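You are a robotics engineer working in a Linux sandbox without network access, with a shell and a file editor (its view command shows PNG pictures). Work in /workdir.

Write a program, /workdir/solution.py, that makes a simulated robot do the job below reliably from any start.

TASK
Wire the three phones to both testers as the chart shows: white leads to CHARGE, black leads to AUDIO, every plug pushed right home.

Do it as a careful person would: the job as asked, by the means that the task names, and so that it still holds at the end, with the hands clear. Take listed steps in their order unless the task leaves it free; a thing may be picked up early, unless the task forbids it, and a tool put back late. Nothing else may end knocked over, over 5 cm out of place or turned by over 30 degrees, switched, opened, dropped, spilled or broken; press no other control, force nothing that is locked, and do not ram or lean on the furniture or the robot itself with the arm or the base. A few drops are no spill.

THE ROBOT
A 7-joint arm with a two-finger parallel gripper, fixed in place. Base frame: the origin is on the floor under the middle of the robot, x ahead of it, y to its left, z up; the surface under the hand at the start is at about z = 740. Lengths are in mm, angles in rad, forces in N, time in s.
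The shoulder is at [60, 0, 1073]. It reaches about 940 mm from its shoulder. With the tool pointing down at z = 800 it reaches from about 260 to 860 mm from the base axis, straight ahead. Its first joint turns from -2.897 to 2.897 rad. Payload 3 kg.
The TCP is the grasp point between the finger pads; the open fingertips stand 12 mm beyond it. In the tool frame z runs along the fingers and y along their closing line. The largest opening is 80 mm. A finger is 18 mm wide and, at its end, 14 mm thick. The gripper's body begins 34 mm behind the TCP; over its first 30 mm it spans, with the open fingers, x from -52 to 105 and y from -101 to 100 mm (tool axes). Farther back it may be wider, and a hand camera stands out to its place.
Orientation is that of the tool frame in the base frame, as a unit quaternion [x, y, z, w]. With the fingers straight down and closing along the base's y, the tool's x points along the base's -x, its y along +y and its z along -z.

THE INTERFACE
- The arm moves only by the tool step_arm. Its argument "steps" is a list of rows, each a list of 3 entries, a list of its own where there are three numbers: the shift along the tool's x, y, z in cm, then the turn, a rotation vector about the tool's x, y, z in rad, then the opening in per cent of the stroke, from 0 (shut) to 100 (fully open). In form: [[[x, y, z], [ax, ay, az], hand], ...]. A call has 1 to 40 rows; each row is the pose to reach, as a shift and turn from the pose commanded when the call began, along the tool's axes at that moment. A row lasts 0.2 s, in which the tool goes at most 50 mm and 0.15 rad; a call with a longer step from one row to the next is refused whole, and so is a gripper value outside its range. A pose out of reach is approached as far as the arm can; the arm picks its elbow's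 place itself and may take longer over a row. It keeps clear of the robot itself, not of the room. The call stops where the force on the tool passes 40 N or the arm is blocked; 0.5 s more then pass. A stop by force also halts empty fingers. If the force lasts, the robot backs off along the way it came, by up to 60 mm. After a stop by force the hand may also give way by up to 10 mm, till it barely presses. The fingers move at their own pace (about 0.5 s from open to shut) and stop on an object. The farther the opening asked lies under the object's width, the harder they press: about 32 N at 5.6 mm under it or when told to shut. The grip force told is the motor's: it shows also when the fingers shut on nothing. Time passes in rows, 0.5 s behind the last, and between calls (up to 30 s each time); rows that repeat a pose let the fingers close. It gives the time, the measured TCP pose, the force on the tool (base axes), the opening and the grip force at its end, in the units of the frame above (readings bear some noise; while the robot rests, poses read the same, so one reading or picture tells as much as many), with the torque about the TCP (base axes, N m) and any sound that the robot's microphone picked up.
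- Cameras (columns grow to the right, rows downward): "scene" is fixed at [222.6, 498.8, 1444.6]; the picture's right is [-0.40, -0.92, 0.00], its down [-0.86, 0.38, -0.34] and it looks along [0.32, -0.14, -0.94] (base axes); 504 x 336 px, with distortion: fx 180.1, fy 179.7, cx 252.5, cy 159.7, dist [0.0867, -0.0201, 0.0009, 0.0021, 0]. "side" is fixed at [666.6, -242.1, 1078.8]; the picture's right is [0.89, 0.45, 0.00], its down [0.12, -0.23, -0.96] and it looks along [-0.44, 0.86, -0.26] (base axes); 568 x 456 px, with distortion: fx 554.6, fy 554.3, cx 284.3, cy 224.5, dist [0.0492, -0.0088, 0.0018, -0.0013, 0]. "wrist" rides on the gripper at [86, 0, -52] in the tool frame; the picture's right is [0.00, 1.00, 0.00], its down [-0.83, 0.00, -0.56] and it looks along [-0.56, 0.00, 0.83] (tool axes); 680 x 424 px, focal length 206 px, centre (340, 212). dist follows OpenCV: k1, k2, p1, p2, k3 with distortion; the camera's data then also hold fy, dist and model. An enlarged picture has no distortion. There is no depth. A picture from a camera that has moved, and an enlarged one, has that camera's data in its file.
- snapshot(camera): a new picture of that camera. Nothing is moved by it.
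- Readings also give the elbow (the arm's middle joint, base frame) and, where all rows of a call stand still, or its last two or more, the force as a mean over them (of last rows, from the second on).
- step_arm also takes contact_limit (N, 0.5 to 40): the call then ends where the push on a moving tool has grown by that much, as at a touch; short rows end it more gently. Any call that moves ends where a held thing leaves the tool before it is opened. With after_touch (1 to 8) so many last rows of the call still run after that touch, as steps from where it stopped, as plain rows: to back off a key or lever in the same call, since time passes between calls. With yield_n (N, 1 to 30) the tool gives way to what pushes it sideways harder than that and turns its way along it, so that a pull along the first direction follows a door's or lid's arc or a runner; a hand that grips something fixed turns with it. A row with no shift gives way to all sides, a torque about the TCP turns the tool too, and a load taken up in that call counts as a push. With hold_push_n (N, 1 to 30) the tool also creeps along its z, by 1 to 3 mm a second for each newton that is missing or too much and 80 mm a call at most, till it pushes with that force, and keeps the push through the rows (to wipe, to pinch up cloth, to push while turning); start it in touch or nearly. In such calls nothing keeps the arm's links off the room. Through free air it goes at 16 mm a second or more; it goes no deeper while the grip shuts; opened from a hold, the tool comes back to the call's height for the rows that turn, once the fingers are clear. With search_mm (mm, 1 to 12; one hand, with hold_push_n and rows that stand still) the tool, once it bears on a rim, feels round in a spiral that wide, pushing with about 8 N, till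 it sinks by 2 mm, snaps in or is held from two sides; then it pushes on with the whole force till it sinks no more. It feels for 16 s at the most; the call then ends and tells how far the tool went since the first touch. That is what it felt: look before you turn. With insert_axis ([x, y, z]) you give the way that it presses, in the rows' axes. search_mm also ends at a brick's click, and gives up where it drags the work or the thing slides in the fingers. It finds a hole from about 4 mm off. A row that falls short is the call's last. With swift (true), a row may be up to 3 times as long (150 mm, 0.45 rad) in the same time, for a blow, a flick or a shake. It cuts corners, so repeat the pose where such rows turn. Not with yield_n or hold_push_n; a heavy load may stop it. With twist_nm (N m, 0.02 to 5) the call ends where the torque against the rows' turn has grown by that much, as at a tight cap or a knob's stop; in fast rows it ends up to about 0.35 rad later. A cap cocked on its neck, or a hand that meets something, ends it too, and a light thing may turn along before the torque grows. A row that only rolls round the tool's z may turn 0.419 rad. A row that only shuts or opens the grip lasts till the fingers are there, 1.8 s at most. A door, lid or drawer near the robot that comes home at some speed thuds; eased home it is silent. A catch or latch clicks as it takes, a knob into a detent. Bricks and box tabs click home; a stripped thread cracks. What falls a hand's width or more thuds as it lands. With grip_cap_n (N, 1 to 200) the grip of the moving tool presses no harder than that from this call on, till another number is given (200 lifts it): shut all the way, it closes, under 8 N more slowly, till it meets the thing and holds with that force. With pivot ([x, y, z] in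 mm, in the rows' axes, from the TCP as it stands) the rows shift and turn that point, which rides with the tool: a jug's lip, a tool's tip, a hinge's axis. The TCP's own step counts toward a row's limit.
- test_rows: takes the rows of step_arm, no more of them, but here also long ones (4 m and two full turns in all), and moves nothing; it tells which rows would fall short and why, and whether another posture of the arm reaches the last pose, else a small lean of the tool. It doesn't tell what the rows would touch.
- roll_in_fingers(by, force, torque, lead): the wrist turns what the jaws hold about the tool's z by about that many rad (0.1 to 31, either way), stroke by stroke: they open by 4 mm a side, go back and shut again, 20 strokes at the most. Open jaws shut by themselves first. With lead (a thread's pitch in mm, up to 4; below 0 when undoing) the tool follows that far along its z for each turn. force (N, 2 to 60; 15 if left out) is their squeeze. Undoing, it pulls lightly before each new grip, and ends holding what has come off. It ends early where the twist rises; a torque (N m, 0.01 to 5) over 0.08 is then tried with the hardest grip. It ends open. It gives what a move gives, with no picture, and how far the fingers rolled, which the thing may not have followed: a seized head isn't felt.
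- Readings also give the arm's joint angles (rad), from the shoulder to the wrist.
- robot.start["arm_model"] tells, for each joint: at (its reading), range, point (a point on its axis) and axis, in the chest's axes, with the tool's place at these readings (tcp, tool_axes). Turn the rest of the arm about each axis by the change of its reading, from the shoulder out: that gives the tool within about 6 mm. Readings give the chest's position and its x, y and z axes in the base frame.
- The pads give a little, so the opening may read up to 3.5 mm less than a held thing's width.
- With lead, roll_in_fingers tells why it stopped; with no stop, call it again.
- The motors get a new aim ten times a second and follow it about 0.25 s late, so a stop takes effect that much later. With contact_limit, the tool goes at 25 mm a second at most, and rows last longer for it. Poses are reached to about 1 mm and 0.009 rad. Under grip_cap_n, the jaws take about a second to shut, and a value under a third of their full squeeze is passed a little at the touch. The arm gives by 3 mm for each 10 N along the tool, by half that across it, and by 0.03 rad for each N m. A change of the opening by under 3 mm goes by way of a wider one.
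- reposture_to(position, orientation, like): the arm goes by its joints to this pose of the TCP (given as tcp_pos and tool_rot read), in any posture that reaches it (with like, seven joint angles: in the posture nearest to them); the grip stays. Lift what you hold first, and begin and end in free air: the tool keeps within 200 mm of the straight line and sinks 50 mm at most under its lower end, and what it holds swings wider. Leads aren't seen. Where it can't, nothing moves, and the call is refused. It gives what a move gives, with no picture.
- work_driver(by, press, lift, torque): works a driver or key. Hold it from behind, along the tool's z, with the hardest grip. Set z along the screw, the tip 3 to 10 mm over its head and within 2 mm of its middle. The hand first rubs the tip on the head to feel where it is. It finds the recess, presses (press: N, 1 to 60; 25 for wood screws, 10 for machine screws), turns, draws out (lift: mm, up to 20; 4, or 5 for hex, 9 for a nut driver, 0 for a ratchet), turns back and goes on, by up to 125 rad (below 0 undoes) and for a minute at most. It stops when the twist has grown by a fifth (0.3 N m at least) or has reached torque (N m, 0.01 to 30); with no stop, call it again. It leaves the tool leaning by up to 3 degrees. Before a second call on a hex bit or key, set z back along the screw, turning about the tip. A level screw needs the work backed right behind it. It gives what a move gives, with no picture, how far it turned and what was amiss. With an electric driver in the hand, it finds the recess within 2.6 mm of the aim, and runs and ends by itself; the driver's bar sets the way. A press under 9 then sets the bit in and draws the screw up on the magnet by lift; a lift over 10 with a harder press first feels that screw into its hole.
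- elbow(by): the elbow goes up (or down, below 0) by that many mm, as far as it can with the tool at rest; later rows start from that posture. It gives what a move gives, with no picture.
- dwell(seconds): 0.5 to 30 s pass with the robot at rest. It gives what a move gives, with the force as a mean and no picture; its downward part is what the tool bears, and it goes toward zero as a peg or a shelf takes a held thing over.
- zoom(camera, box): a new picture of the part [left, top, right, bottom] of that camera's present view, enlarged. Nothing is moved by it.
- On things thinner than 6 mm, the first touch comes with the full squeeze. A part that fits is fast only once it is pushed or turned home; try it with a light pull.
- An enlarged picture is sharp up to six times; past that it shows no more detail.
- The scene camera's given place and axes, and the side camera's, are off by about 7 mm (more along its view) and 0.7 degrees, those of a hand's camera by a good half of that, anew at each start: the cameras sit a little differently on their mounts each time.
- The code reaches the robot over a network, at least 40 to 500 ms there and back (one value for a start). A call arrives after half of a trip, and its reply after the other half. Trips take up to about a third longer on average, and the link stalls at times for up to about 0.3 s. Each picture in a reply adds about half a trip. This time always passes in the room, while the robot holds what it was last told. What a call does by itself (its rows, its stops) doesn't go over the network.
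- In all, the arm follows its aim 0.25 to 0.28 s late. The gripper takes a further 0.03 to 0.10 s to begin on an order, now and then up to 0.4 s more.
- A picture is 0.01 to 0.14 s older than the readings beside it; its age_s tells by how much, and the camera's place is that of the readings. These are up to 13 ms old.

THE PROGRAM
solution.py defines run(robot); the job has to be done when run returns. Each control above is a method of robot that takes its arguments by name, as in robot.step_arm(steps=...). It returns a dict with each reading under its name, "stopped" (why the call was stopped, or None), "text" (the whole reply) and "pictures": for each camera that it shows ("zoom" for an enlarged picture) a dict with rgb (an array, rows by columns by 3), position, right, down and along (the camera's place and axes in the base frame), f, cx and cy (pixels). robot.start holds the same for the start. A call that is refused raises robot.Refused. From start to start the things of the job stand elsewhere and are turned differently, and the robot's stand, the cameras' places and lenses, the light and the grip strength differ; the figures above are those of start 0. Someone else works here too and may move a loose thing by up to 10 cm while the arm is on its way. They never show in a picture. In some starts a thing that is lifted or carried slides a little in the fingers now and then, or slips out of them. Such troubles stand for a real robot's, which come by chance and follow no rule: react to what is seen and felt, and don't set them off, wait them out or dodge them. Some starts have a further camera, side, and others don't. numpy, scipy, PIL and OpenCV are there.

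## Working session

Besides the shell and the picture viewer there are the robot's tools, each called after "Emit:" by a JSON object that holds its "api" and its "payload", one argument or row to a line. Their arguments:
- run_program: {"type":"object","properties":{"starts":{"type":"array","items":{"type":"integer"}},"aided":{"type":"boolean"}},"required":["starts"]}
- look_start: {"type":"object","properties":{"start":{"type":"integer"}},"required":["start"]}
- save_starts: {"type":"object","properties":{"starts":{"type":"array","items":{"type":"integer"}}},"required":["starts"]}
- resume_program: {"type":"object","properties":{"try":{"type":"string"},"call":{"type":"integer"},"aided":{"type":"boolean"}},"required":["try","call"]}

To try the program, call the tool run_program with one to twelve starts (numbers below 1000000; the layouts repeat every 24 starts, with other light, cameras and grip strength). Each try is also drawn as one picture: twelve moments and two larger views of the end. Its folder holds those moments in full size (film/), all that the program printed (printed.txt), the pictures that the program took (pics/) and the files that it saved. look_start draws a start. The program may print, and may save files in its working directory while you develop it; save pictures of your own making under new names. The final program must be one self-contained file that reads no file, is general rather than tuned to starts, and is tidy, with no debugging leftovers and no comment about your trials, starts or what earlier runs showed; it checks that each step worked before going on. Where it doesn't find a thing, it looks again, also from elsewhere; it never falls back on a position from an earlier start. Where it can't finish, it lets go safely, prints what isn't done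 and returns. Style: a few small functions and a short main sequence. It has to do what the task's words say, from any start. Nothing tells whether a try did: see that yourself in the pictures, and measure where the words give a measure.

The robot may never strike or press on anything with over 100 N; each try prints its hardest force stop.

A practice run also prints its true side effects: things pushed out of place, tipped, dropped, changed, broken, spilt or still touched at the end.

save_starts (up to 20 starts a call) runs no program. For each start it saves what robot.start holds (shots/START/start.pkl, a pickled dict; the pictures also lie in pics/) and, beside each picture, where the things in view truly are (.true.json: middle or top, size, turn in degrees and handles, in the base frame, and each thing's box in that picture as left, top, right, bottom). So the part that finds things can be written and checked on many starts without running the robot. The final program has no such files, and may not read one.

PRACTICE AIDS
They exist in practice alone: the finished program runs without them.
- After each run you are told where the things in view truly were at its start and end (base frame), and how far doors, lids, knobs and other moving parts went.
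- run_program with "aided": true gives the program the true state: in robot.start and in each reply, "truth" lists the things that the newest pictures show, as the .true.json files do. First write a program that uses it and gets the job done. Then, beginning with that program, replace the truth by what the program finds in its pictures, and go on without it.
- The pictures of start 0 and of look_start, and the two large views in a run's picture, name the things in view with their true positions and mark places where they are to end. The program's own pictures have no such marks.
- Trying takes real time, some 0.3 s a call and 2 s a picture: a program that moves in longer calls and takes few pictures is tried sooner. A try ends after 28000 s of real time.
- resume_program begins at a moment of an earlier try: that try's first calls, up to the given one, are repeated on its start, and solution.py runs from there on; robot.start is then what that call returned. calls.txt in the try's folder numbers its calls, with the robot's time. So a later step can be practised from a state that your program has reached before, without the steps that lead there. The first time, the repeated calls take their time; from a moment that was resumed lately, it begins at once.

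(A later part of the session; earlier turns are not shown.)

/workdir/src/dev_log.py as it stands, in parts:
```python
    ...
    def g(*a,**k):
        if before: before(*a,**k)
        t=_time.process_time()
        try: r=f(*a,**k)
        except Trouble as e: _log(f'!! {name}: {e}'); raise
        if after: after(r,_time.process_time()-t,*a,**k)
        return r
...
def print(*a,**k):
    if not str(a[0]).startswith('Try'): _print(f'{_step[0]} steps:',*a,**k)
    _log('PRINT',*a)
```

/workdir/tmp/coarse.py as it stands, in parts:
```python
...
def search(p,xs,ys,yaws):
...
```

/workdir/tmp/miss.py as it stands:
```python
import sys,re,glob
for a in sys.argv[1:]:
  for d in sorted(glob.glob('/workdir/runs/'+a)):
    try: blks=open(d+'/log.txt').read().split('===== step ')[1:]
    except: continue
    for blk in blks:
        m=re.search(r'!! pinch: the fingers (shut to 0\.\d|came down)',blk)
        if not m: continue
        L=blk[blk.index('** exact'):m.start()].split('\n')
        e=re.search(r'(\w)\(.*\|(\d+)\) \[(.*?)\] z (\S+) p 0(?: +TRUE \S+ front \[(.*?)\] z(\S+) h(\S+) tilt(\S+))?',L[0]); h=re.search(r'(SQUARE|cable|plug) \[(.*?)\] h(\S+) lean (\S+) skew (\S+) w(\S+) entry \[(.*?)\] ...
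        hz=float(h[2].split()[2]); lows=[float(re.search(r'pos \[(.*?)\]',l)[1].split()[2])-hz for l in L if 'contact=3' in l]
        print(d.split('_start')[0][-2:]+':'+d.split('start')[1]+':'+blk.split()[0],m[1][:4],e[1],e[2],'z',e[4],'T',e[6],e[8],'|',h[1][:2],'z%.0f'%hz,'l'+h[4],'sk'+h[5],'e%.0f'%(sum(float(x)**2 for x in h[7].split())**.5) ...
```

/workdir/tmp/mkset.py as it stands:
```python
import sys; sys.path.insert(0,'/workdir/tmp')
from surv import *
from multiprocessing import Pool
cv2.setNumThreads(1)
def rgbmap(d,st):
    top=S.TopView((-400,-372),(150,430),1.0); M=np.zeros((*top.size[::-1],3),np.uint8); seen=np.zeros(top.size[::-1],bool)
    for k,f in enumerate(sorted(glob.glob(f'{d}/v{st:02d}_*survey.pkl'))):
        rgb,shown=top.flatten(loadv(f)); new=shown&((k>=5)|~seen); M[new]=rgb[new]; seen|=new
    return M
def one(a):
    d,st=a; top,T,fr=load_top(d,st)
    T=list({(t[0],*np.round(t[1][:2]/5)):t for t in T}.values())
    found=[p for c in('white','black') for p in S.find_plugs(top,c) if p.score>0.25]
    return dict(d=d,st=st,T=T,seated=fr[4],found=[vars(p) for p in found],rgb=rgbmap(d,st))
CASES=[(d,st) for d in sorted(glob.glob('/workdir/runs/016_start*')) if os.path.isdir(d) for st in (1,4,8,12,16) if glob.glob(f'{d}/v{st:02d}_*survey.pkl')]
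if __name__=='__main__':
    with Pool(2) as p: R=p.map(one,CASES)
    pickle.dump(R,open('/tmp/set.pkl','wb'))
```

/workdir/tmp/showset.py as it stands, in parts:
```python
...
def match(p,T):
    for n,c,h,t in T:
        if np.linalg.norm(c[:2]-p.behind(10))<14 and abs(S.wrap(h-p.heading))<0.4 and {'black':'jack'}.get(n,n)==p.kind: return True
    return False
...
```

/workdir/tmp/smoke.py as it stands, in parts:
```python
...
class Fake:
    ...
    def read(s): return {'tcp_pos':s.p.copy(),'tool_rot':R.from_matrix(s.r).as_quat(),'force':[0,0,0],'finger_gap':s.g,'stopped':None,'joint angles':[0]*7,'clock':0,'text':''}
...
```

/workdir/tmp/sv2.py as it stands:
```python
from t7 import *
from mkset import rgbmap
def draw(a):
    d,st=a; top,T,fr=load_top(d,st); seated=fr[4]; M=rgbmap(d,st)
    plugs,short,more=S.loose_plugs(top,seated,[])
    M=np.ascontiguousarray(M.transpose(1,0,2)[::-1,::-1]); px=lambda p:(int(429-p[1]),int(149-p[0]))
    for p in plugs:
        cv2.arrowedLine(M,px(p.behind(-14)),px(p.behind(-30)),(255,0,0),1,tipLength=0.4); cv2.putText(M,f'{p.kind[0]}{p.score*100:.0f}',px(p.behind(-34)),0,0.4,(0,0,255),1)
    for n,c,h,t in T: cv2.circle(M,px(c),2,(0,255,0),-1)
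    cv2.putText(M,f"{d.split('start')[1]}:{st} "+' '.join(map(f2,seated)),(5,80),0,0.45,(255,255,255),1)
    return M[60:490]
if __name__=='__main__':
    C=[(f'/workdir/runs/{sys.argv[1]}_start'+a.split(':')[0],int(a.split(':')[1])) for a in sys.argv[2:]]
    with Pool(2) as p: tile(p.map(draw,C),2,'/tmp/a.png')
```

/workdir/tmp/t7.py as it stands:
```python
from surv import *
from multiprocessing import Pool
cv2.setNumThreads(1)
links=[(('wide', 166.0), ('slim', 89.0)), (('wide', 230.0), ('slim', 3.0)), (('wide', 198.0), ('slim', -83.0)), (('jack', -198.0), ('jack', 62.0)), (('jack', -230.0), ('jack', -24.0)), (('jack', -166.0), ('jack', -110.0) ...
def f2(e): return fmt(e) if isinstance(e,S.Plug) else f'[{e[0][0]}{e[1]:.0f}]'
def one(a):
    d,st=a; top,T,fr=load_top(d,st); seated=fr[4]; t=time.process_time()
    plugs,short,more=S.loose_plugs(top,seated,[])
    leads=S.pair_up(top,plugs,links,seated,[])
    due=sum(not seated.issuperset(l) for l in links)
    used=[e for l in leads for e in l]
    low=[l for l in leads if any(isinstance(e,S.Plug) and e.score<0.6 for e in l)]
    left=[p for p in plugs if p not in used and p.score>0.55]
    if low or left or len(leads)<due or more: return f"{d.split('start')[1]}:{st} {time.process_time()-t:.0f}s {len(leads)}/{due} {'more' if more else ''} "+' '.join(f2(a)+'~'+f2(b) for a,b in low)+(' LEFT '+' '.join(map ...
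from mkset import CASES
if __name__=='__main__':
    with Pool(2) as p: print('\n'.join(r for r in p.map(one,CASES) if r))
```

```bash
cd /workdir/runs; python - <<'E'
import glob,re,numpy as np
tot={}
for f in sorted(glob.glob('02[23]_start*/log.txt')):
    L=open(f).read().split('\n'); st=0
    for i,l in enumerate(L):
        if l.startswith('====='): st=int(l.split()[2])
        if l.startswith('** gripped'): g=l
        if l.startswith('** exact'): e=l
        if l.startswith('** hold'): ho=l
        m=re.match(r'\*\* ready: \[(\w)(-?\d+)\] front at \[(.*?)\]\s*(?:TRUE (\w+) front \[(.*)\] z(\S+) h(\S+) tilt(\S+))?',l)
        if m:
            p=next((x for x in L[i:i+30] if x.startswith('** pushed')),'')
            ok='pushed True' in p
            tot.setdefault(m[1],[0,0]); tot[m[1]][0]+=1; tot[m[1]][1]+=not ok
            tilt=float(m[8]) if m[8] else 90
            if not ok or abs(tilt-90)>6:
                tr=''
                if m[4]:
                    x,y=map(float,m[5].split()); tr=f'x{x:.1f} dy{y-float(m[2]):.1f} z{m[6]} h{m[7]} t{m[8]}'
                ez=re.search(r'z (\S+) p',e)[1]; et=re.search(r'tilt(\d+)',e); sc=re.search(r'\|(\d+)',e)[1]
                print(f[:12],st,m[1],'OK ' if ok else 'BAD',tr,'| gap',g.split()[3],'ab',re.search(r'above (\S+)',g)[1],'| z',ez,'sc',sc,'tilt',et and et[1],'|',re.search(r'skew \S+',ho)[0],re.search(r'\[.*\]',p)[0] if p else '')
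print(tot)
E
```

```text
022_start100 15 j OK  x-32.4 dy0.4 z36.0 h180 t78 | gap 7.2 ab -0.3 | z 6.3 sc 84 tilt 75 | skew -0.45 [-3.1 -0.5 -2.2]
022_start106 11 s OK  x-17.1 dy-2.2 z36.0 h-11 t64 | gap 11.4 ab 0.1 | z 9.1 sc 63 tilt 64 | skew 0.00 [108.6   1.2  14.9]
022_start106 18 s OK  x-12.1 dy-0.8 z34.0 h-7 t64 | gap 11.5 ab -0.2 | z 10.5 sc 53 tilt 65 | skew 0.00 [11.8 -0.7 17.2]
022_start106 24 s OK  x-14.1 dy-0.1 z35.0 h-0 t83 | gap 11.1 ab 2.3 | z 5.0 sc 98 tilt 81 | skew 0.00 [0.8 0.6 0.8]
022_start115 14 s OK  x-14.7 dy4.1 z37.0 h19 t74 | gap 9.9 ab 0.1 | z 7.7 sc 59 tilt 68 | skew 0.00 [39.8  3.8 17.9]
022_start115 15 w OK  x-15.0 dy-0.5 z32.0 h-0 t71 | gap 15.0 ab 2.9 | z 2.8 sc 83 tilt 90 | skew -0.60 [ 4.9  1.9 15.7]
022_start115 33 w BAD x-15.7 dy0.2 z38.0 h-0 t91 | gap 14.5 ab -0.8 | z 4.3 sc 99 tilt 90 | skew 0.00 [ -7.  -15.3   9.2]
023_start124 15 j BAD x-19.9 dy-0.6 z32.0 h-0 t80 | gap 6.8 ab -0.5 | z 8.6 sc 79 tilt 79 | skew 0.00 [-4.2 -0.4  4.5]
023_start124 18 j OK  x-17.8 dy0.1 z33.0 h-0 t77 | gap 7.4 ab 0.1 | z 7.8 sc 91 tilt 80 | skew 0.60 [-2.9  0.  -1.1]
023_start124 19 j BAD  | gap 7.1 ab 1.1 | z 7.1 sc 90 tilt None | skew 0.00 [-5.  -1.   2.4]
023_start127 15 j OK  x-38.3 dy12.8 z7.0 h-6 t75 | gap 7.0 ab -0.3 | z 5.0 sc 98 tilt None | skew 0.30 [-2.1 -0.2 -0.2]
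023_start132 14 s BAD x-34.4 dy-0.3 z38.0 h180 t90 | gap 10.3 ab 0.4 | z 2.8 sc 95 tilt 90 | skew 0.00 [ 1.  -2.2  8.5]
023_start132 16 w OK  x-43.9 dy-6.2 z7.0 h17 t98 | gap 10.3 ab 0.4 | z 5.1 sc 38 tilt 90 | skew 0.00 [ 0.7  0.3 -1. ]
023_start132 37 s OK  x-35.1 dy0.6 z35.0 h179 t81 | gap 11.1 ab -0.3 | z 6.3 sc 89 tilt 80 | skew -0.15 [1.4 0.3 1.5]
023_start139 11 w BAD x-16.7 dy-0.4 z36.0 h-0 t76 | gap 15.3 ab -0.4 | z 6.2 sc 86 tilt 76 | skew 0.00 [-1.9 -0.1  3.4]
{'w': [80, 2], 's': [88, 1], 'j': [152, 2]}
```

```bash
cd /workdir/tmp; cat ih2.py; python steps.py '023_start127*' '023_start139*' '023_start132*' | cut -c1-170
```

```text
from ih1 import *
from multiprocessing import Pool
def held_pose(view, kind, front, axes):
    build = BUILDS[kind]
    r, _, b = cv2.split(np.log(cv2.GaussianBlur(view.rgb, (0, 0), 1.5).astype(np.float32) + 4))
    pale = 2 * b - r
    edge = np.tanh(2.5 * (np.roll(pale, 7, 0) - np.roll(pale, -7, 0)))
    white = ramp(pale - np.median(pale[:60]), 0, 0.5)
    shifts, pitches, rolls = grid(span(14, 0.5), span(0.52, 0.04), span(0.6, 0.15)).T
    turns = axes @ Rotation.from_euler("xy", np.c_[rolls, pitches]).as_matrix()
    middle = front - GRIP_BACK * axes[:, 0]
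    def mean(image, xs, ys, z):
        points = grid(xs, np.multiply(ys, build.width / 2), [z * (build.height / 2 - 0.4)]) + (GRIP_BACK + shifts[:, None, None]) * X
        return view.sample(middle + points @ turns.transpose(0, 2, 1), image).mean(1)
    ends = [-0.72, -0.58, 0.58, 0.72]
    parts = (mean(edge, [0], span(0.6, 0.2), 1), -mean(edge, [-build.length], ends, -1),
             mean(white, np.linspace(-build.length, -3, 5), [-0.6, 0, 0.6], 1), mean(white,[-build.length],ends,0))
    scores = parts[0]+parts[1]+parts[2]+0.5*parts[3] - 0.3*abs(pitches)-0.2*abs(rolls)
    k = scores.argmax()
    return shifts[k], pitches[k], rolls[k], [p[k] for p in parts], middle, turns[k]
def one(c):
    f,kind,name,res=c; v=loadv(f); e=v.extra; hd=bearing_of(-e['rot'][:,0]); axes=turn(Z,hd); b=BUILDS[kind]
    lean=np.hypot(*e['rot'][:2,2])
    tip=e['pos']+(FINGERTIP-3.5)*e['rot'][:,2]
    z=b.height/2 if tip[2]<9.5 else tip[2]
    front=lifted(tip,z)+GRIP_BACK*axes[:,0]
    s,p,r,parts,mid,R=held_pose(v,kind,front,axes)
    T=[t for t in e['truth'] if t[0]==kind and np.linalg.norm(t[1]-tip)<25]
    tr=(np.nan,)*3
    if T:
        t=min(T,key=lambda t:np.linalg.norm(t[1]-tip)); flip=abs(wrap(t[2]-hd))>1.57
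        tr=((t[1]-front)@axes[:,0]+{'wide':11.5,'slim':11}[kind],(90-t[3])*(-1 if flip else 1),t[1][2]-z)
    im=v.rgb.copy(); box=grid([-b.length,0],[-b.width/2,b.width/2],[-b.height/2,b.height/2])+(GRIP_BACK+s)*X
    px=v.project(mid+box@R.T); cv2.polylines(im,[cv2.convexHull(np.int32(px))],True,(0,255,0),2)
    cv2.putText(im,f'{name}',(170,20),0,0.7,(255,0,255),2); cv2.putText(im,f'{s:.0f} {np.degrees(p):.0f} {np.degrees(r):.0f} T{tr[0]:.0f} {tr[1]:.0f}',(170,410),0,0.8,(255,0,255),2)
    return name,kind,s,np.degrees(p),np.degrees(r),parts,tr,res,lean,im[:,160:520]
if __name__=='__main__':
    with Pool(2) as p: R=p.map(one,cases())
    A=np.array([(r[2]-r[6][0],r[3]-r[6][1]) for r in R if np.isfinite(r[6][0])]); print(len(A),np.percentile(A,[1,5,50,95,99],axis=0))
    print(np.percentile([r[5] for r in R],[0,2,10,50],axis=0))
    bad=[r for r in R if abs(r[2]-r[6][0])>3.5 or abs(r[3])>10 or abs(r[4])>10 or 'NOT' in r[7]]
    for r in bad: print(r[0],r[1],np.round(r[2:5],0),np.round(r[5],2),np.round(r[6],0),r[7],round(r[8],1))
    tile([r[-1] for r in bad[:32]],8,'/tmp/a.png',0.5)
##### 023_start127 44 steps ["PRINT Not done: these sockets are still empty: [('jack', 62.0), ('jack', -198.0)]"]
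9 j(-28,-144,43|84)>[j-110] x95 CABLE sk-0.45 e-8,16 c18 STOP !the fingers shut to 0.0 mm 
11 j(26,-289,19|61)>[j-110] x98 CABLE  
12 j(-57,-298,-34|90)>[j-110] x93 S S 
13 j(-16,-212,-11|68)>[j-198] x97 CABLE sk0.15 e0,4  
14 j(-51,-155,22|96)>[j62] x84@z7.8 e-8,12  !the fingers came down on something 
15 j(-29,-270,-9|95)>[j-198] ODD x98 sk0.30  
16 j(-35,-182,9|67)>[j62] x76@z7.8 e-20,20  !the fingers shut to 0.0 mm 
17 j(-34,-209,0|50)>[j62] x65@z7.8 CABLE e0,24 c3 !the fingers shut to 0.0 mm 
19 j(-31,-207,17|45)>[j62] x50@z9.3 sk-0.45 e-28,24 c19 !the fingers shut to 0.0 mm 
20 DRAW [j-198] POP !the arm fell short (None) 
21 [j-166]9.3 [j-166]9.3 [j-166]8.5 PUSH [j-166]8.3 [j-166]9.8 [j-166]8.1 PUSH [j-166]7.0 [j-166]7.0 [j-166]5.6 PUSH [j-166]3.8 [j-166]4.0 [j-166]3.1 [j-198]None [j-198]N
22 j(-47,-218,-52|72)>[j-166] x65 CABLE sk-0.45 e8,28  !the fingers shut to 0.2 mm 
23 j(-40,-219,-37|69)>[j-166] x59 CABLE sk0.15 e12,-20 c15 !the fingers shut to 0.0 mm 
24 j(-50,-206,-47|49)>[j-166] x54 CABLE sk0.45 e0,28 c16 !the fingers shut to 0.0 mm 
25 DRAW [j-110] POP 
26 [j-166]2.6 PUSH [j-198]None [j-198]None [j-198]None j(-41,-221,-47|80)>[j-198] ODD x79 CABLE e8,20 c2 !the fingers shut to 0.0 mm (14 seats)
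27 j(-37,-219,-41|65)>[j-198] ODD x74 CABLE sk0.45 e12,24 c1 !the fingers shut to 0.0 mm 
28 j(-36,-223,-38|86)>[j-198] ODD x77 sk0.30 e-20,-8 c11 
30 j(-129,-171,172|43)>[j62] x49@z23.5 PLUG e0,-20 c1 !the fingers shut to 4.6 mm 
33 DRAW [j-198] POP S (11 seats)
34 [j-166]0.9 [j-198]14.9 [j-198]14.9 [j-198]5.0 PUSH [j-198]14.9 [j-198]14.9 j(-99,-130,41|44)>[j62] ODD x43@z21.3 (16 seats)
35 j(-97,-122,41|54)>[j62] ODD x42@z23.4 CABLE  
36 j(-110,-115,43|44)>[j62] ODD x40@z21.5 
37 j(-130,-203,-90|32)>[j62] ODD x36 
38 [j-198]14.9 [j-198]14.9 [j-198]14.9 PUSH j(-134,-148,-133|45)>[j-198] ODD x23@z25.0 (13 seats)
39 j(-110,-116,43|41)>[j-198] ODD x41@z21.4 
40 j(-125,-126,-133|41)>[j-198] ODD x36@z21.5 
41 j(-132,-148,-131|51)>[j-198] ODD x24@z19.9 
42 [j-198]14.9 [j-198]14.9 [j-198]14.9 PUSH j(-131,-205,-92|44)>[j-198] ODD x43 sk0.15 e-16,24  !the fingers shut to 2.3 mm (13 seats)
43 EXTRA j(-115,-148,-129|45)>[j-198] ODD x30@z19.9 
44 j(-131,-214,-80|31)>[j-198] ODD x40 
##### 023_start139 44 steps ["PRINT Not done: these sockets are still empty: [('wide', 166.0)]"]
1 j(-82,-130,-11|89)>[j-110] x84 S S 
5 s(-35,154,-22|96)>[s89] x99 CABLE sk0.90 e-20,-12 c2 POP !the lead is caught, or has slipped o 
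6 EXTRA [w230]9.8 [w230]None [w230]9.7 PUSH w(-12,240,23|74)>[w230] x100 CABLE sk-0.60 e-16,-4  (6 seats)
8 w(-65,107,-49|97)>[w166] x91 CABLE sk0.30 e4,-8  STOP 
9 EXTRA s(-76,130,-73|98)>[s89] x99 sk-0.60  S 
10 w(-27,178,-13|100)>[w166] x100 CABLE e0,-12  
11 w(-85,53,-62|100)>[w166] x86 e8,-8  S pushed False False  !the plug did not go in 
13 EXTRA [w166]None [w166]None [w166]None j(-74,-226,-4|86)>[j62] x95 (8 seats)
14 EXTRA j(-84,-266,-60|64)>[j-198] x85 sk0.30  
15 EXTRA j(-100,-36,11|93)>[j-230] x95 c6 
16 EXTRA j(-80,-66,45|94)>[j-24] x97 
17 EXTRA s(-55,234,15|59)>[s-83] x94 e-8,12  
19 EXTRA w(-93,256,50|86)>[w198] x100 
20 EXTRA s(-54,171,21|69)>[w166] ODD x80@z12.1 PLUG sk-0.15 e0,-4 c15 !the fingers shut to 0.0 mm 
21 EXTRA s(-54,171,21|69)>[w166] ODD x79@z12.8 CABLE e-20,-8 c5 
22 w(-88,164,-28|79)>[w166] x61@z13.6 PLUG sk0.60 e12,-16  
24 DRAW [s89] POP S 
25 [w166]None [w166]None [w166]None [s89]1.1 PUSH w(-57,136,-30|94)>[w166] x59@z8.6 (15 seats)
27 EXTRA s(-61,138,-26|59)>[w166] ODD x58@z8.5 PLUG e-12,-16  
29 EXTRA [w166]None [w166]None [w166]None DRAW [s89] POP S (14 seats)
30 [w166]None [w166]None [w166]None [s89]1.2 PUSH w(-77,99,-56|75)>[w166] x82@z10.8 (15 seats)
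32 EXTRA [w166]None [w166]None [w166]None s(-78,102,-51|80)>[w166] ODD x83@z11.5 PLUG sk0.15  (14 seats)
34 EXTRA DRAW [s89] POP 
35 [w166]None [w166]None [w166]None w(-82,95,-60|87)>[w166] x83@z11.5 (14 seats)
37 EXTRA [w166]None [w166]None [w166]None w(-112,147,34|35)>[w166] x31 (14 seats)
38 EXTRA [w166]None [w166]None [w166]None s(-83,98,-57|84)>[w166] ODD x85@z10.8 PLUG sk-0.60 e0,4  STOP (14 seats)
39 DRAW [s89] POP S 
40 [w166]None [w166]None [w166]None [s89]1.3 PUSH w(-109,103,-66|58)>[w166] x72 CABLE e8,4  (15 seats)
41 EXTRA s(-123,244,28|62)>[w166] ODD x70@z12.8 PLUG sk0.15 e0,4  !the fingers shut to 0.1 mm 
42 w(-132,232,48|51)>[w166] ODD x71 sk0.30 e-12,16  !the fingers came down on something 
43 w(-116,217,38|63)>[w166] x78 sk-0.60 e4,16  !the fingers came down on something 
44 DRAW [s89] POP 
##### 023_start132 37 steps ['PRINT All twelve plugs are home.']
12 s(-29,107,-32|70)>[s89] x69 sk0.30 e-16,-20  DOWN5.5 
13 s(-57,83,-52|97)>[s89] x90 sk0.30 e-12,-16  DOWN5.9 
14 s(-79,47,-71|99)>[s89] x95 e4,24  S pushed False False  !the plug did not go in 
16 DRAW [w166] POP 
17 [s89]None [s89]None [s89]None s(-43,161,23|84)>[s89] x93 e-16,16  DOWN5.7 (14 seats)
19 s(-98,216,-157|37)>[s89] ODD x15@z38.5 
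20 [s89]None [s89]None [s89]None !no plug was found for the empty sock (14 seats)
21 DRAW [w166] POP S 
22 [w198]1.8 PUSH [w198]1.8 PUSH [w198]1.5 PUSH [w166]1.2 PUSH [s89]None [s89]None [s89]None s(-58,263,17|39)>[s89] ODD x11@z29.1 (18 seats)
23 s(-81,178,-69|48)>[s89] ODD x20 
24 [w198]3.6 [s89]None [s89]None [s89]None s(-143,166,-120|30)>[s89] ODD x23@z10.0 (15 seats)
25 s(-12,187,-96|37)>[s89] ODD x9@z25.6 
26 DRAW [w166] POP 
27 [s89]None [s89]None [s89]None s(-164,190,-71|43)>[s89] ODD x39@z13.4 (14 seats)
28 [s89]None [s89]None [s89]None s(-179,225,-157|38)>[s89] ODD x10@z10.6 (14 seats)
29 s(-160,187,-88|49)>[s89] ODD x52@z15.6 PLUG sk0.45 e-28,-12  
30 s(-185,173,-73|82)>[s89] x74 sk0.45 e-8,-8 c1 !the fingers came down on something 
31 DRAW [w166] POP 
32 [s89]None [s89]None [s89]None s(-195,124,-101|84)>[s89] x84 CABLE sk-0.45 e-28,24  !the fingers came down on something (14 seats)
33 s(-193,115,-114|86)>[s89] x65 CABLE sk0.90 e-32,8  !the fingers shut to 0.1 mm 
34 s(-174,127,-116|67)>[s89] x56@z10.7 sk0.60 e-20,-12  !the fingers came down on something 
35 s(-150,138,-127|64)>[s89] x58 CABLE sk-0.60 e12,-16  
36 DRAW [w166] POP 
37 [w198]1.0 [s89]None [s89]None [s89]None s(-213,127,-118|98)>[s89] x89 sk-0.15 c3 S (26 seats)
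```

```bash
cd /workdir/runs; python - <<'E'
import glob,re,numpy as np
R=[]
for f in sorted(glob.glob('02[123]_start*/log.txt')+glob.glob('01[89]_start*/log.txt')):
    for l in open(f):
        m=re.match(r'\*\* exact \S+ (\w)\((\S+),(\S+),(\S+)\|(\d+)\) \[.*?\] z (\S+) p \S+\s+TRUE (\w+) front \[(.*)\] z(\S+) h(\S+) tilt(\S+)',l)
        if m and int(m[5])>55 and m[7][0]=={'w':'w','s':'s','j':'b'}[m[1]]:
            dh=(float(m[10])-float(m[4])+180)%360-180
            if 12<abs(dh)<168: continue
            flip=abs(dh)>90
            h={'w':8,'s':6,'j':8}[m[1]]
            R.append((m[1],float(m[6])-h/2,float(m[9])-h/2,(90-float(m[11])),flip,int(m[5])))
for k in 'wsj':
    a=np.array([r[1:] for r in R if r[0]==k],float)
    print(k,len(a))
    for lo,hi in ((-9,0),(0,1),(1,1.8),(1.8,2.5),(2.5,3.5),(3.5,5),(5,7),(7,30)):
        b=a[(a[:,0]>=lo)&(a[:,0]<hi)]
        if len(b): print(f'  {lo}..{hi} n{len(b)} true dz',np.round(np.percentile(b[:,1],[10,50,90]),1),'pitch',np.round(np.percentile(b[:,2],[0,10,50,90,100])) if len(b)>12 else sorted(b[:,2].astype(int).tolist()))
E
```

```text
w 242
  -9..0 n182 true dz [0. 0. 0.] pitch [ 0.  0.  0.  0. 10.]
  0..1 n32 true dz [0. 0. 2.] pitch [ 0.  0.  0. 10. 26.]
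  1..1.8 n16 true dz [1. 3. 4.] pitch [-12.   2.  10.  17.  18.]
  1.8..2.5 n5 true dz [3. 3. 4.] pitch [10, 11, 14, 17, 17]
  2.5..3.5 n1 true dz [4. 4. 4.] pitch [19]
  3.5..5 n2 true dz [4.2 5.  5.8] pitch [-3, 17]
  7..30 n4 true dz [4.  5.  6.7] pitch [18, 18, 21, 26]
s 236
  -9..0 n146 true dz [0. 0. 0.] pitch [ 0.  0.  0.  0. 21.]
  0..1 n70 true dz [0. 0. 1.] pitch [ 0.  0.  0.  0. 21.]
  1..1.8 n7 true dz [0.  2.  3.4] pitch [0, 0, 0, 8, 10, 11, 18]
  1.8..2.5 n1 true dz [2. 2. 2.] pitch [9]
  2.5..3.5 n4 true dz [3.  3.5 8.2] pitch [-8, 10, 14, 45]
  3.5..5 n1 true dz [4. 4. 4.] pitch [11]
  5..7 n3 true dz [3.4 5.  5.8] pitch [16, 24, 26]
  7..30 n4 true dz [ 7.3  8.5 22.3] pitch [-4, 8, 17, 28]
j 291
  -9..0 n25 true dz [0. 0. 0.] pitch [0. 0. 0. 1. 2.]
  0..1 n63 true dz [0. 0. 0.] pitch [0. 0. 0. 0. 3.]
  1..1.8 n155 true dz [0. 0. 0.] pitch [-1.  0.  0.  0. 10.]
  1.8..2.5 n18 true dz [0.  0.5 1. ] pitch [ 0.  0.  2. 10. 15.]
  2.5..3.5 n16 true dz [0.  0.5 1.5] pitch [ 0.  0.  0. 10. 11.]
  3.5..5 n9 true dz [1. 2. 3.] pitch [7, 10, 10, 11, 13, 13, 14, 14, 14]
  5..7 n1 true dz [2. 2. 2.] pitch [8]
  7..30 n4 true dz [10.  10.5 13.1] pitch [-8, -7, -6, 6]
```

```bash
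cd /workdir/tmp; python sv2.py 023 127:1 127:9 127:10 127:12 127:13 127:14
```

```text
(no output)
```

View /tmp/a.png

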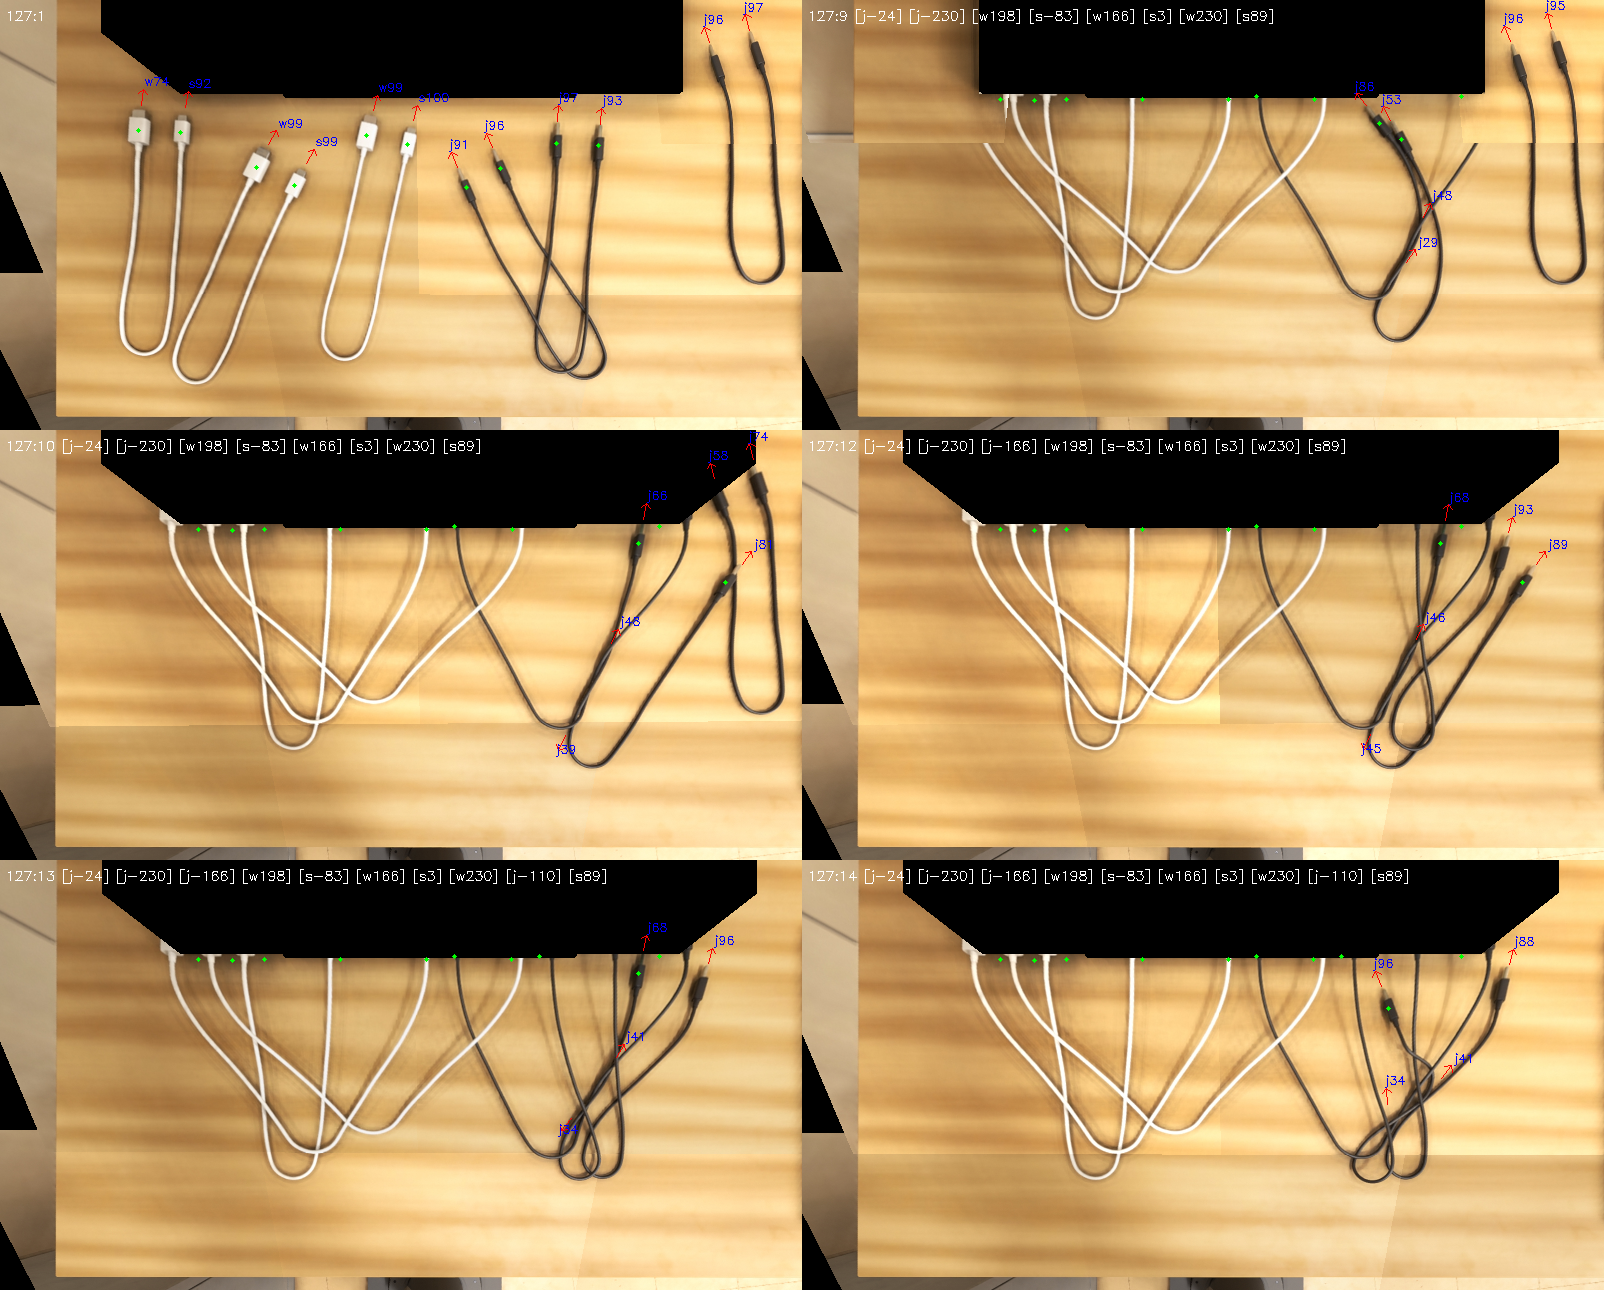

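```bash
cd /workdir/tmp; cat lay.py; python - <<'E'
import glob,re,collections
T=collections.defaultdict(list)
for f in sorted(glob.glob('/workdir/runs/02[123]_start*/log.txt')+glob.glob('/workdir/runs/01[789]_start*/log.txt')):
    s=open(f).read(); n=s.count('===== step'); r,st=re.search(r'(\d+)_start(\d+)',f).groups()
    T[int(st)%24].append(f"{r}:{st}={n}{'' if 'All twelve' in s else 'X'}")
for k in sorted(T): print(k,' '.join(T[k]))
E
```

```text
from t7 import *
from mkset import rgbmap
import re
def draw(d):
    M=rgbmap(d,1); M=np.ascontiguousarray(M.transpose(1,0,2)[::-1,::-1]); px=lambda x,y:(int(429-y),int(149-x))
    B=open(d+'/log.txt').read().split('===== step ')[1:]
    for i,b in enumerate(B[:13]):
        m=re.search(r'\*\* move \w\((-?\d+),(-?\d+).* -> \[(\w)(-?\d+)\]',b)
        if m:
            x,y,t=int(m[1]),int(m[2]),int(m[4]); cv2.line(M,px(x,y),px(-3,t),(255,0,0),1); cv2.putText(M,str(i+1),px(8,t+8),0,0.5,(255,255,0),2)
    cv2.putText(M,d.split('/')[-1]+f' {len(B)} steps',(5,110),0,0.55,(255,255,255),2)
    return M[90:490]
if __name__=='__main__':
    with Pool(2) as p: tile(p.map(draw,['/workdir/runs/'+a for a in sys.argv[1:]]),2,'/tmp/a.png',0.95)
0 019:24=13 022:96=14
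1 017:1=13 021:25=15
2 018:26=13 019:50=12 022:98=13 023:122=13
3 018:27=15 023:123=13
4 018:28=26X 019:52=14 021:28=15 022:100=15 023:124=21
5 017:5=13 021:29=19
6 018:30=16
7 018:31=24 019:55=22 021:31=17 021:55=15 022:103=16 023:127=44X
8 017:8=14 021:32=16
9 018:33=16 022:105=16
10 019:34=12 022:106=36X 023:130=13
11 018:35=14
12 017:12=17 021:36=34X 022:108=36X 023:132=37
13 019:37=12 023:133=12
14 018:38=26X 019:62=18 021:38=15 021:62=17 022:110=36X 023:134=14
15 018:39=12
16 018:40=13
17 018:41=16 022:113=13
18 018:42=17
19 019:43=16 021:43=24 022:115=36X 023:139=44X
20 019:44=12
21 019:45=26X 021:45=14 022:117=12 023:141=12
22 019:46=26X 021:46=34X 022:118=16 023:142=17
23 019:47=13 023:143=13
```

```bash
cd /workdir/tmp; python lay.py 023_start124 023_start132 022_start106 023_start134 023_start139 023_start142 023_start141 022_start103
```

```text
(no output)
```

View /tmp/a.png

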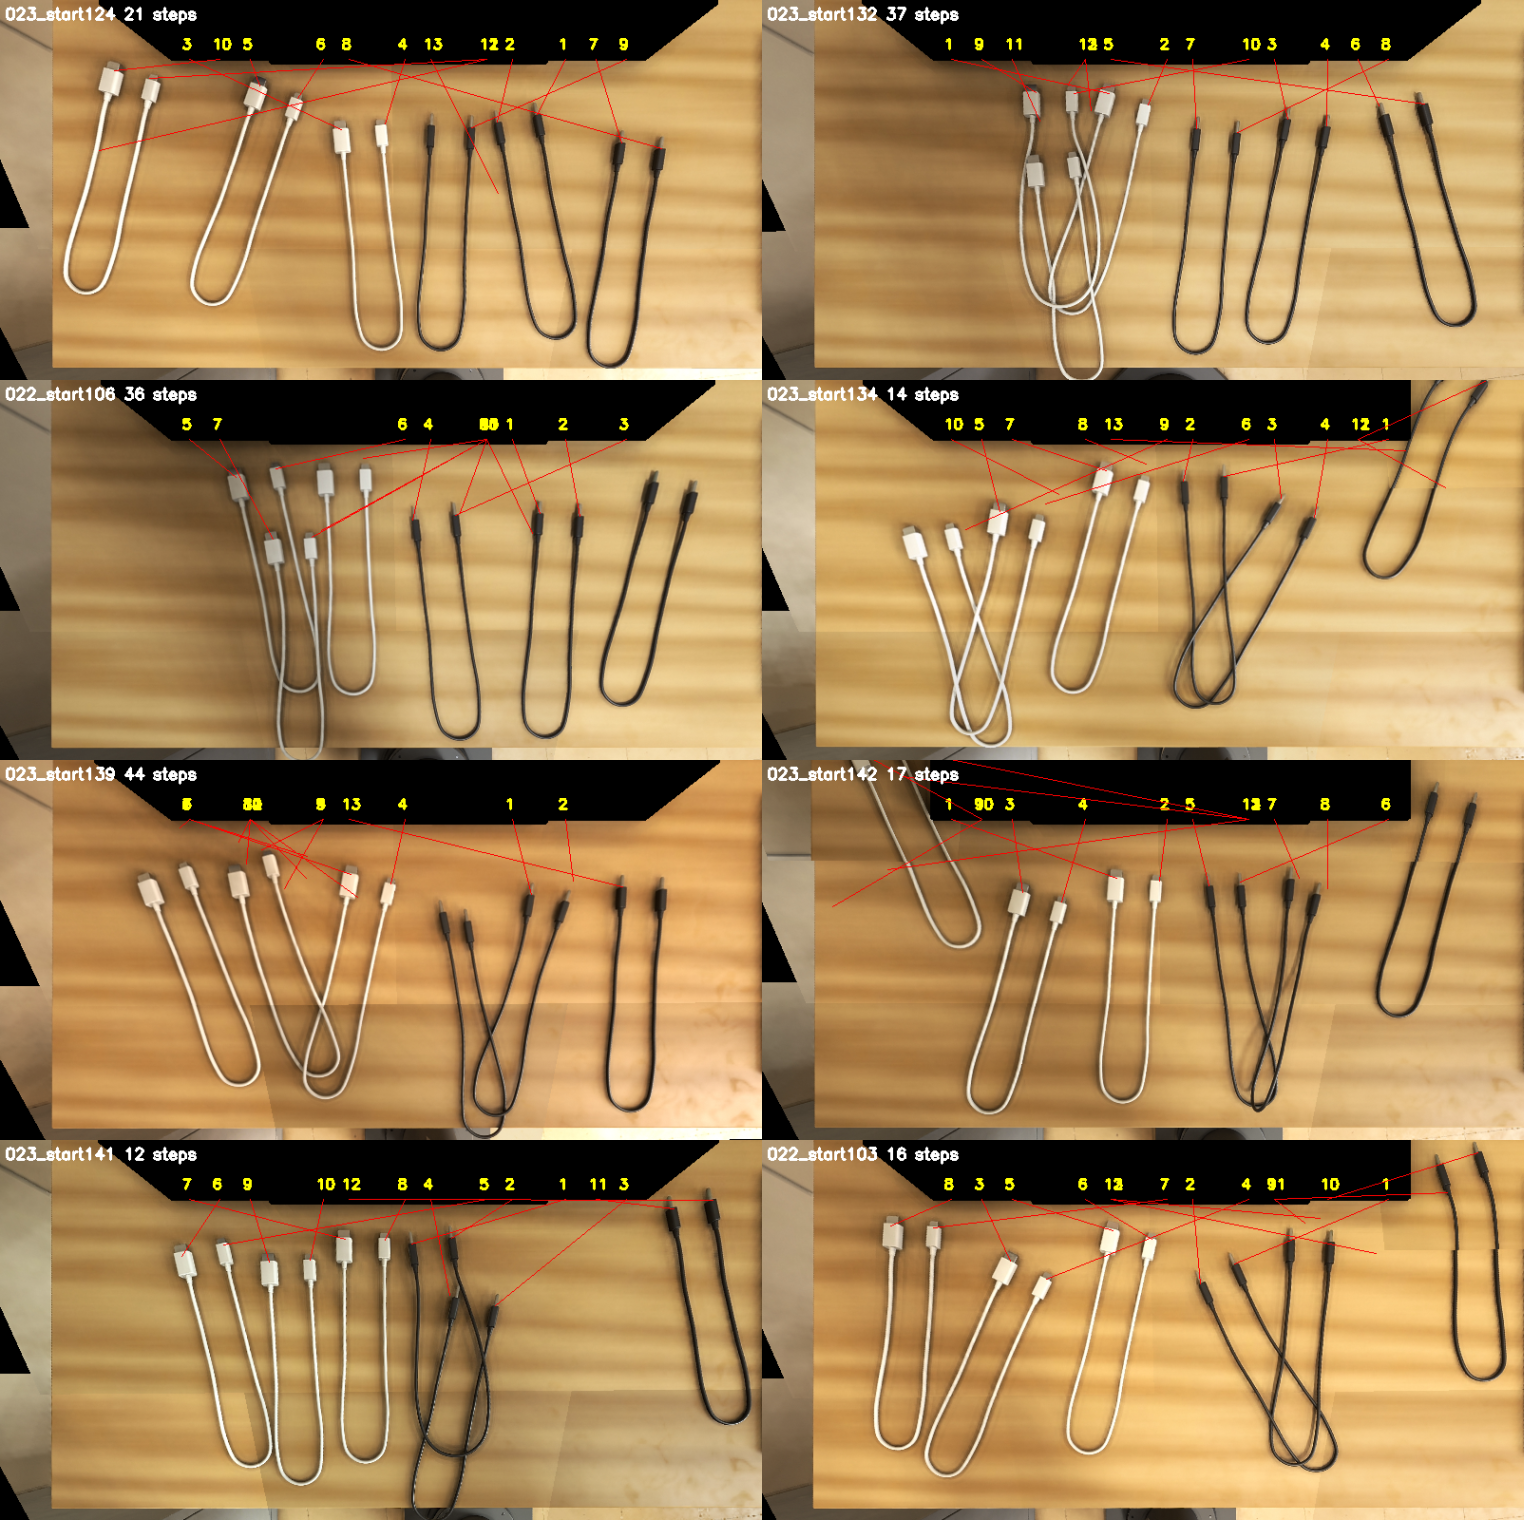

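```bash
cd /workdir/runs; python - <<'E'
import glob,re,numpy as np,collections
T=collections.defaultdict(collections.Counter)
for f in sorted(glob.glob('02[123]_start*/log.txt')):
    for b in open(f).read().split('===== step ')[1:]:
        e=re.search(r'\*\* exact \S+ (\w)\((\S+),(\S+),(\S+)\|(\d+)\) \[.*?\] z (\S+)',b); h=re.search(r'\*\* hold \S+ (\w+) .* skew (\S+) w\S+ entry \[(.*?)\] clutter (\d+)',b)
        if not(e and h): continue
        z=float(e[6])-{'w':4,'s':3,'j':5.4}[e[1]]; en=np.hypot(*map(float,h[3].split()))
        res='down' if 'came down' in b else 'miss' if 'shut to' in b else 'short' if 'fell short' in b else 'caught' if 'is caught' in b else 'ok'
        T[h[1],'lying' if z<1.2 else 'raised' if z<5 else 'high','e<8' if en<8 else 'e<18' if en<18 else 'e>18'][res]+=1
for k in sorted(T): print(k,dict(T[k]))
E
cd ../tmp; cat hv.py; python miss.py '02[23]_start*' | cut -c1-200 | head -50
```

```text
('SQUARE', 'high', 'e<18') {'ok': 2, 'miss': 1}
('SQUARE', 'high', 'e>18') {'ok': 1, 'miss': 5, 'down': 1}
('SQUARE', 'lying', 'e<18') {'ok': 29, 'down': 4, 'miss': 3}
('SQUARE', 'lying', 'e<8') {'ok': 380, 'miss': 3, 'down': 1, 'caught': 1}
('SQUARE', 'lying', 'e>18') {'ok': 14, 'caught': 3, 'down': 3, 'miss': 2}
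('SQUARE', 'raised', 'e<18') {'ok': 5, 'miss': 1, 'down': 1}
('SQUARE', 'raised', 'e<8') {'ok': 13}
('SQUARE', 'raised', 'e>18') {'ok': 4, 'miss': 4, 'down': 1}
('cable', 'high', 'e<8') {'ok': 2}
('cable', 'high', 'e>18') {'caught': 1, 'miss': 1, 'ok': 2}
('cable', 'lying', 'e<18') {'ok': 14, 'caught': 1, 'miss': 1}
('cable', 'lying', 'e<8') {'ok': 25}
('cable', 'lying', 'e>18') {'ok': 10, 'caught': 5, 'miss': 9}
('cable', 'raised', 'e<18') {'caught': 1}
('cable', 'raised', 'e<8') {'ok': 1}
('cable', 'raised', 'e>18') {'down': 2, 'ok': 1, 'miss': 1}
('plug', 'high', 'e<18') {'miss': 4}
('plug', 'high', 'e<8') {'miss': 2, 'ok': 2}
('plug', 'high', 'e>18') {'caught': 1, 'miss': 2, 'ok': 3}
('plug', 'lying', 'e<18') {'ok': 1}
('plug', 'lying', 'e<8') {'ok': 3}
('plug', 'raised', 'e<18') {'ok': 1}
('plug', 'raised', 'e>18') {'miss': 2, 'down': 1, 'ok': 1}
import sys,re; sys.path.insert(0,'/workdir/tmp')
from lib import *
from S import *
ims=[]
for a in sys.argv[1:]:
    d,sts=a.split(':'); blks=open(f'/workdir/runs/{d}/log.txt').read().split('===== step ')[1:]
    for st in map(int,sts.split(',')):
        fs=sorted(glob.glob(f'/workdir/runs/{d}/v{st:02d}_*hover.pkl'))
        if not fs: continue
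        v=loadv(fs[0]); im=v.rgb.copy(); blk=[b for b in blks if int(b.split()[0])==st][0]
        h=re.search(r'(SQUARE|cable|plug) \[(.*?)\] h(\S+) lean (\S+) skew (\S+) w(\S+) entry \[(.*?)\]',blk); c=np.array([340,212])
        if h:
            p=np.array(h[2].split(),float); rot=tool_axes(np.radians(float(h[3])),float(h[4])); tip=p+12*rot[:,2]; w=float(h[6])/2+3.5; e=np.r_[np.array(h[7].split(),float),0]
            for o,lo,hi,col in ((0*e,w,w+14,(0,255,0)),(0*e,-w,-w-14,(0,255,0)),(e+10*Z,-14,14,(255,0,0))):
                q=np.array([tip+o+x*rot[:,0]+y*rot[:,1] for x,y in ((-9,lo),(9,lo),(9,hi),(-9,hi))]); cv2.polylines(im,[np.int32(v.project(q))],True,col,1)
            c=v.project(tip)
        x,y=np.clip(c-[150,130],0,[380,164]).astype(int); im=im[y:y+260,x:x+300].copy()
        cv2.putText(im,f'{d[9:]}:{st}',(5,20),0,0.6,(255,0,255),2); ims.append(im)
tile(ims,4,'/tmp/a.png',1.2)
22:103:15 shut j 70 z 7.1 T 6.0 77 | SQ z16 l0.0 sk0.60 e17 c2 above 2.8
22:106:23 shut s 82 z 14.1 T 12.0 73 | pl z23 l0.0 sk-0.60 e13 c2 above 0.3
22:106:34 shut s 73 z 5.5 T 8.0 90 | SQ z14 l0.0 sk0.00 e59 c0 above 0.1
22:110:23 came s 74 z 5.1 T 8.0 90 | pl z14 l0.0 sk0.30 e24 c0 above 9.2 6.1 6.1
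22:115:21 shut s 63 z 18.5 T 10.0 64 | ca z29 l0.2 sk0.00 e24 c20 above -3.0
22:115:34 came w 91 z 4.3 T 6.0 90 | SQ z14 l0.0 sk0.00 e11 c0 above 6.2 6.2 6.2
22:118:11 came j 92 z 6.2 T 4.0 90 | SQ z14 l0.0 sk0.00 e0 c13 above 4.9 6.0 6.3
23:127:9 shut j 95 z 4.3 T 4.0 90 | ca z12 l0.0 sk-0.45 e18 c18 above 3.6
23:127:14 came j 84 z 7.8 T 6.0 77 | SQ z17 l0.0 sk0.00 e14 c0 above 4.4 4.1 3.4
23:127:16 shut j 76 z 7.8 T 7.0 76 | SQ z18 l0.2 sk0.00 e28 c0 above 2.7
23:127:17 shut j 65 z 7.8 T 6.0 76 | ca z17 l0.0 sk0.00 e24 c3 above -0.7
23:127:19 shut j 50 z 9.3 T 8.0 72 | SQ z20 l0.3 sk-0.45 e37 c19 above 0.6
23:127:21 shut j 74 z 9.1 T 6.0 82 | SQ z19 l0.1 sk0.30 e41 c1 above 3.6 1.3
23:127:22 shut j 65 z 5.8 T 4.0 90 | ca z12 l0.0 sk-0.45 e29 c0 above 0.6
23:127:23 shut j 59 z 5.7 T 5.0 89 | ca z12 l0.0 sk0.15 e23 c15 above 3.5
23:127:24 shut j 54 z 4.9 T 5.0 89 | ca z13 l0.0 sk0.45 e28 c16 above -0.4
23:127:26 shut j 79 z 5.0 T 4.0 90 | ca z12 l0.0 sk0.00 e22 c2 above 0.3
23:127:27 shut j 74 z 4.2 T 4.0 90 | ca z12 l0.0 sk0.45 e27 c1 above 3.2
23:132:30 came s 74 z 3.6 T 8.0 69 | SQ z13 l0.0 sk0.45 e11 c1 above 6.7 6.5 6.6
23:132:32 came s 84 z 4.2 T 6.0 80 | ca z12 l0.0 sk-0.45 e37 c0 above 5.9 5.9 6.2
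23:132:33 shut s 65 z 2.1 T 9.0 69 | ca z12 l0.0 sk0.90 e33 c0 above 3.8
23:132:34 came s 56 z 10.7 T 11.0 82 | SQ z20 l0.0 sk0.60 e23 c0 above 3.2 3.3 3.4
23:139:20 shut s 80 z 12.1 T 8.0 85 | pl z22 l0.2 sk-0.15 e4 c15 above 1.0
23:139:41 shut s 70 z 12.8 T 10.0 77 | pl z22 l0.0 sk0.15 e4 c0 above 0.4
23:139:42 came w 71 z 5.6 T 8.0 72 | SQ z14 l0.0 sk0.30 e20 c0 above 6.5 6.4 6.5
23:139:43 came w 78 z 4.3 T 5.0 82 | SQ z14 l0.0 sk-0.60 e16 c0 above 6.2 6.2 6.1
23:142:13 shut s 100 z 2.8 T 3.0 90 | SQ z15 l0.3 sk-0.45 e0 c0 above 1.5
```

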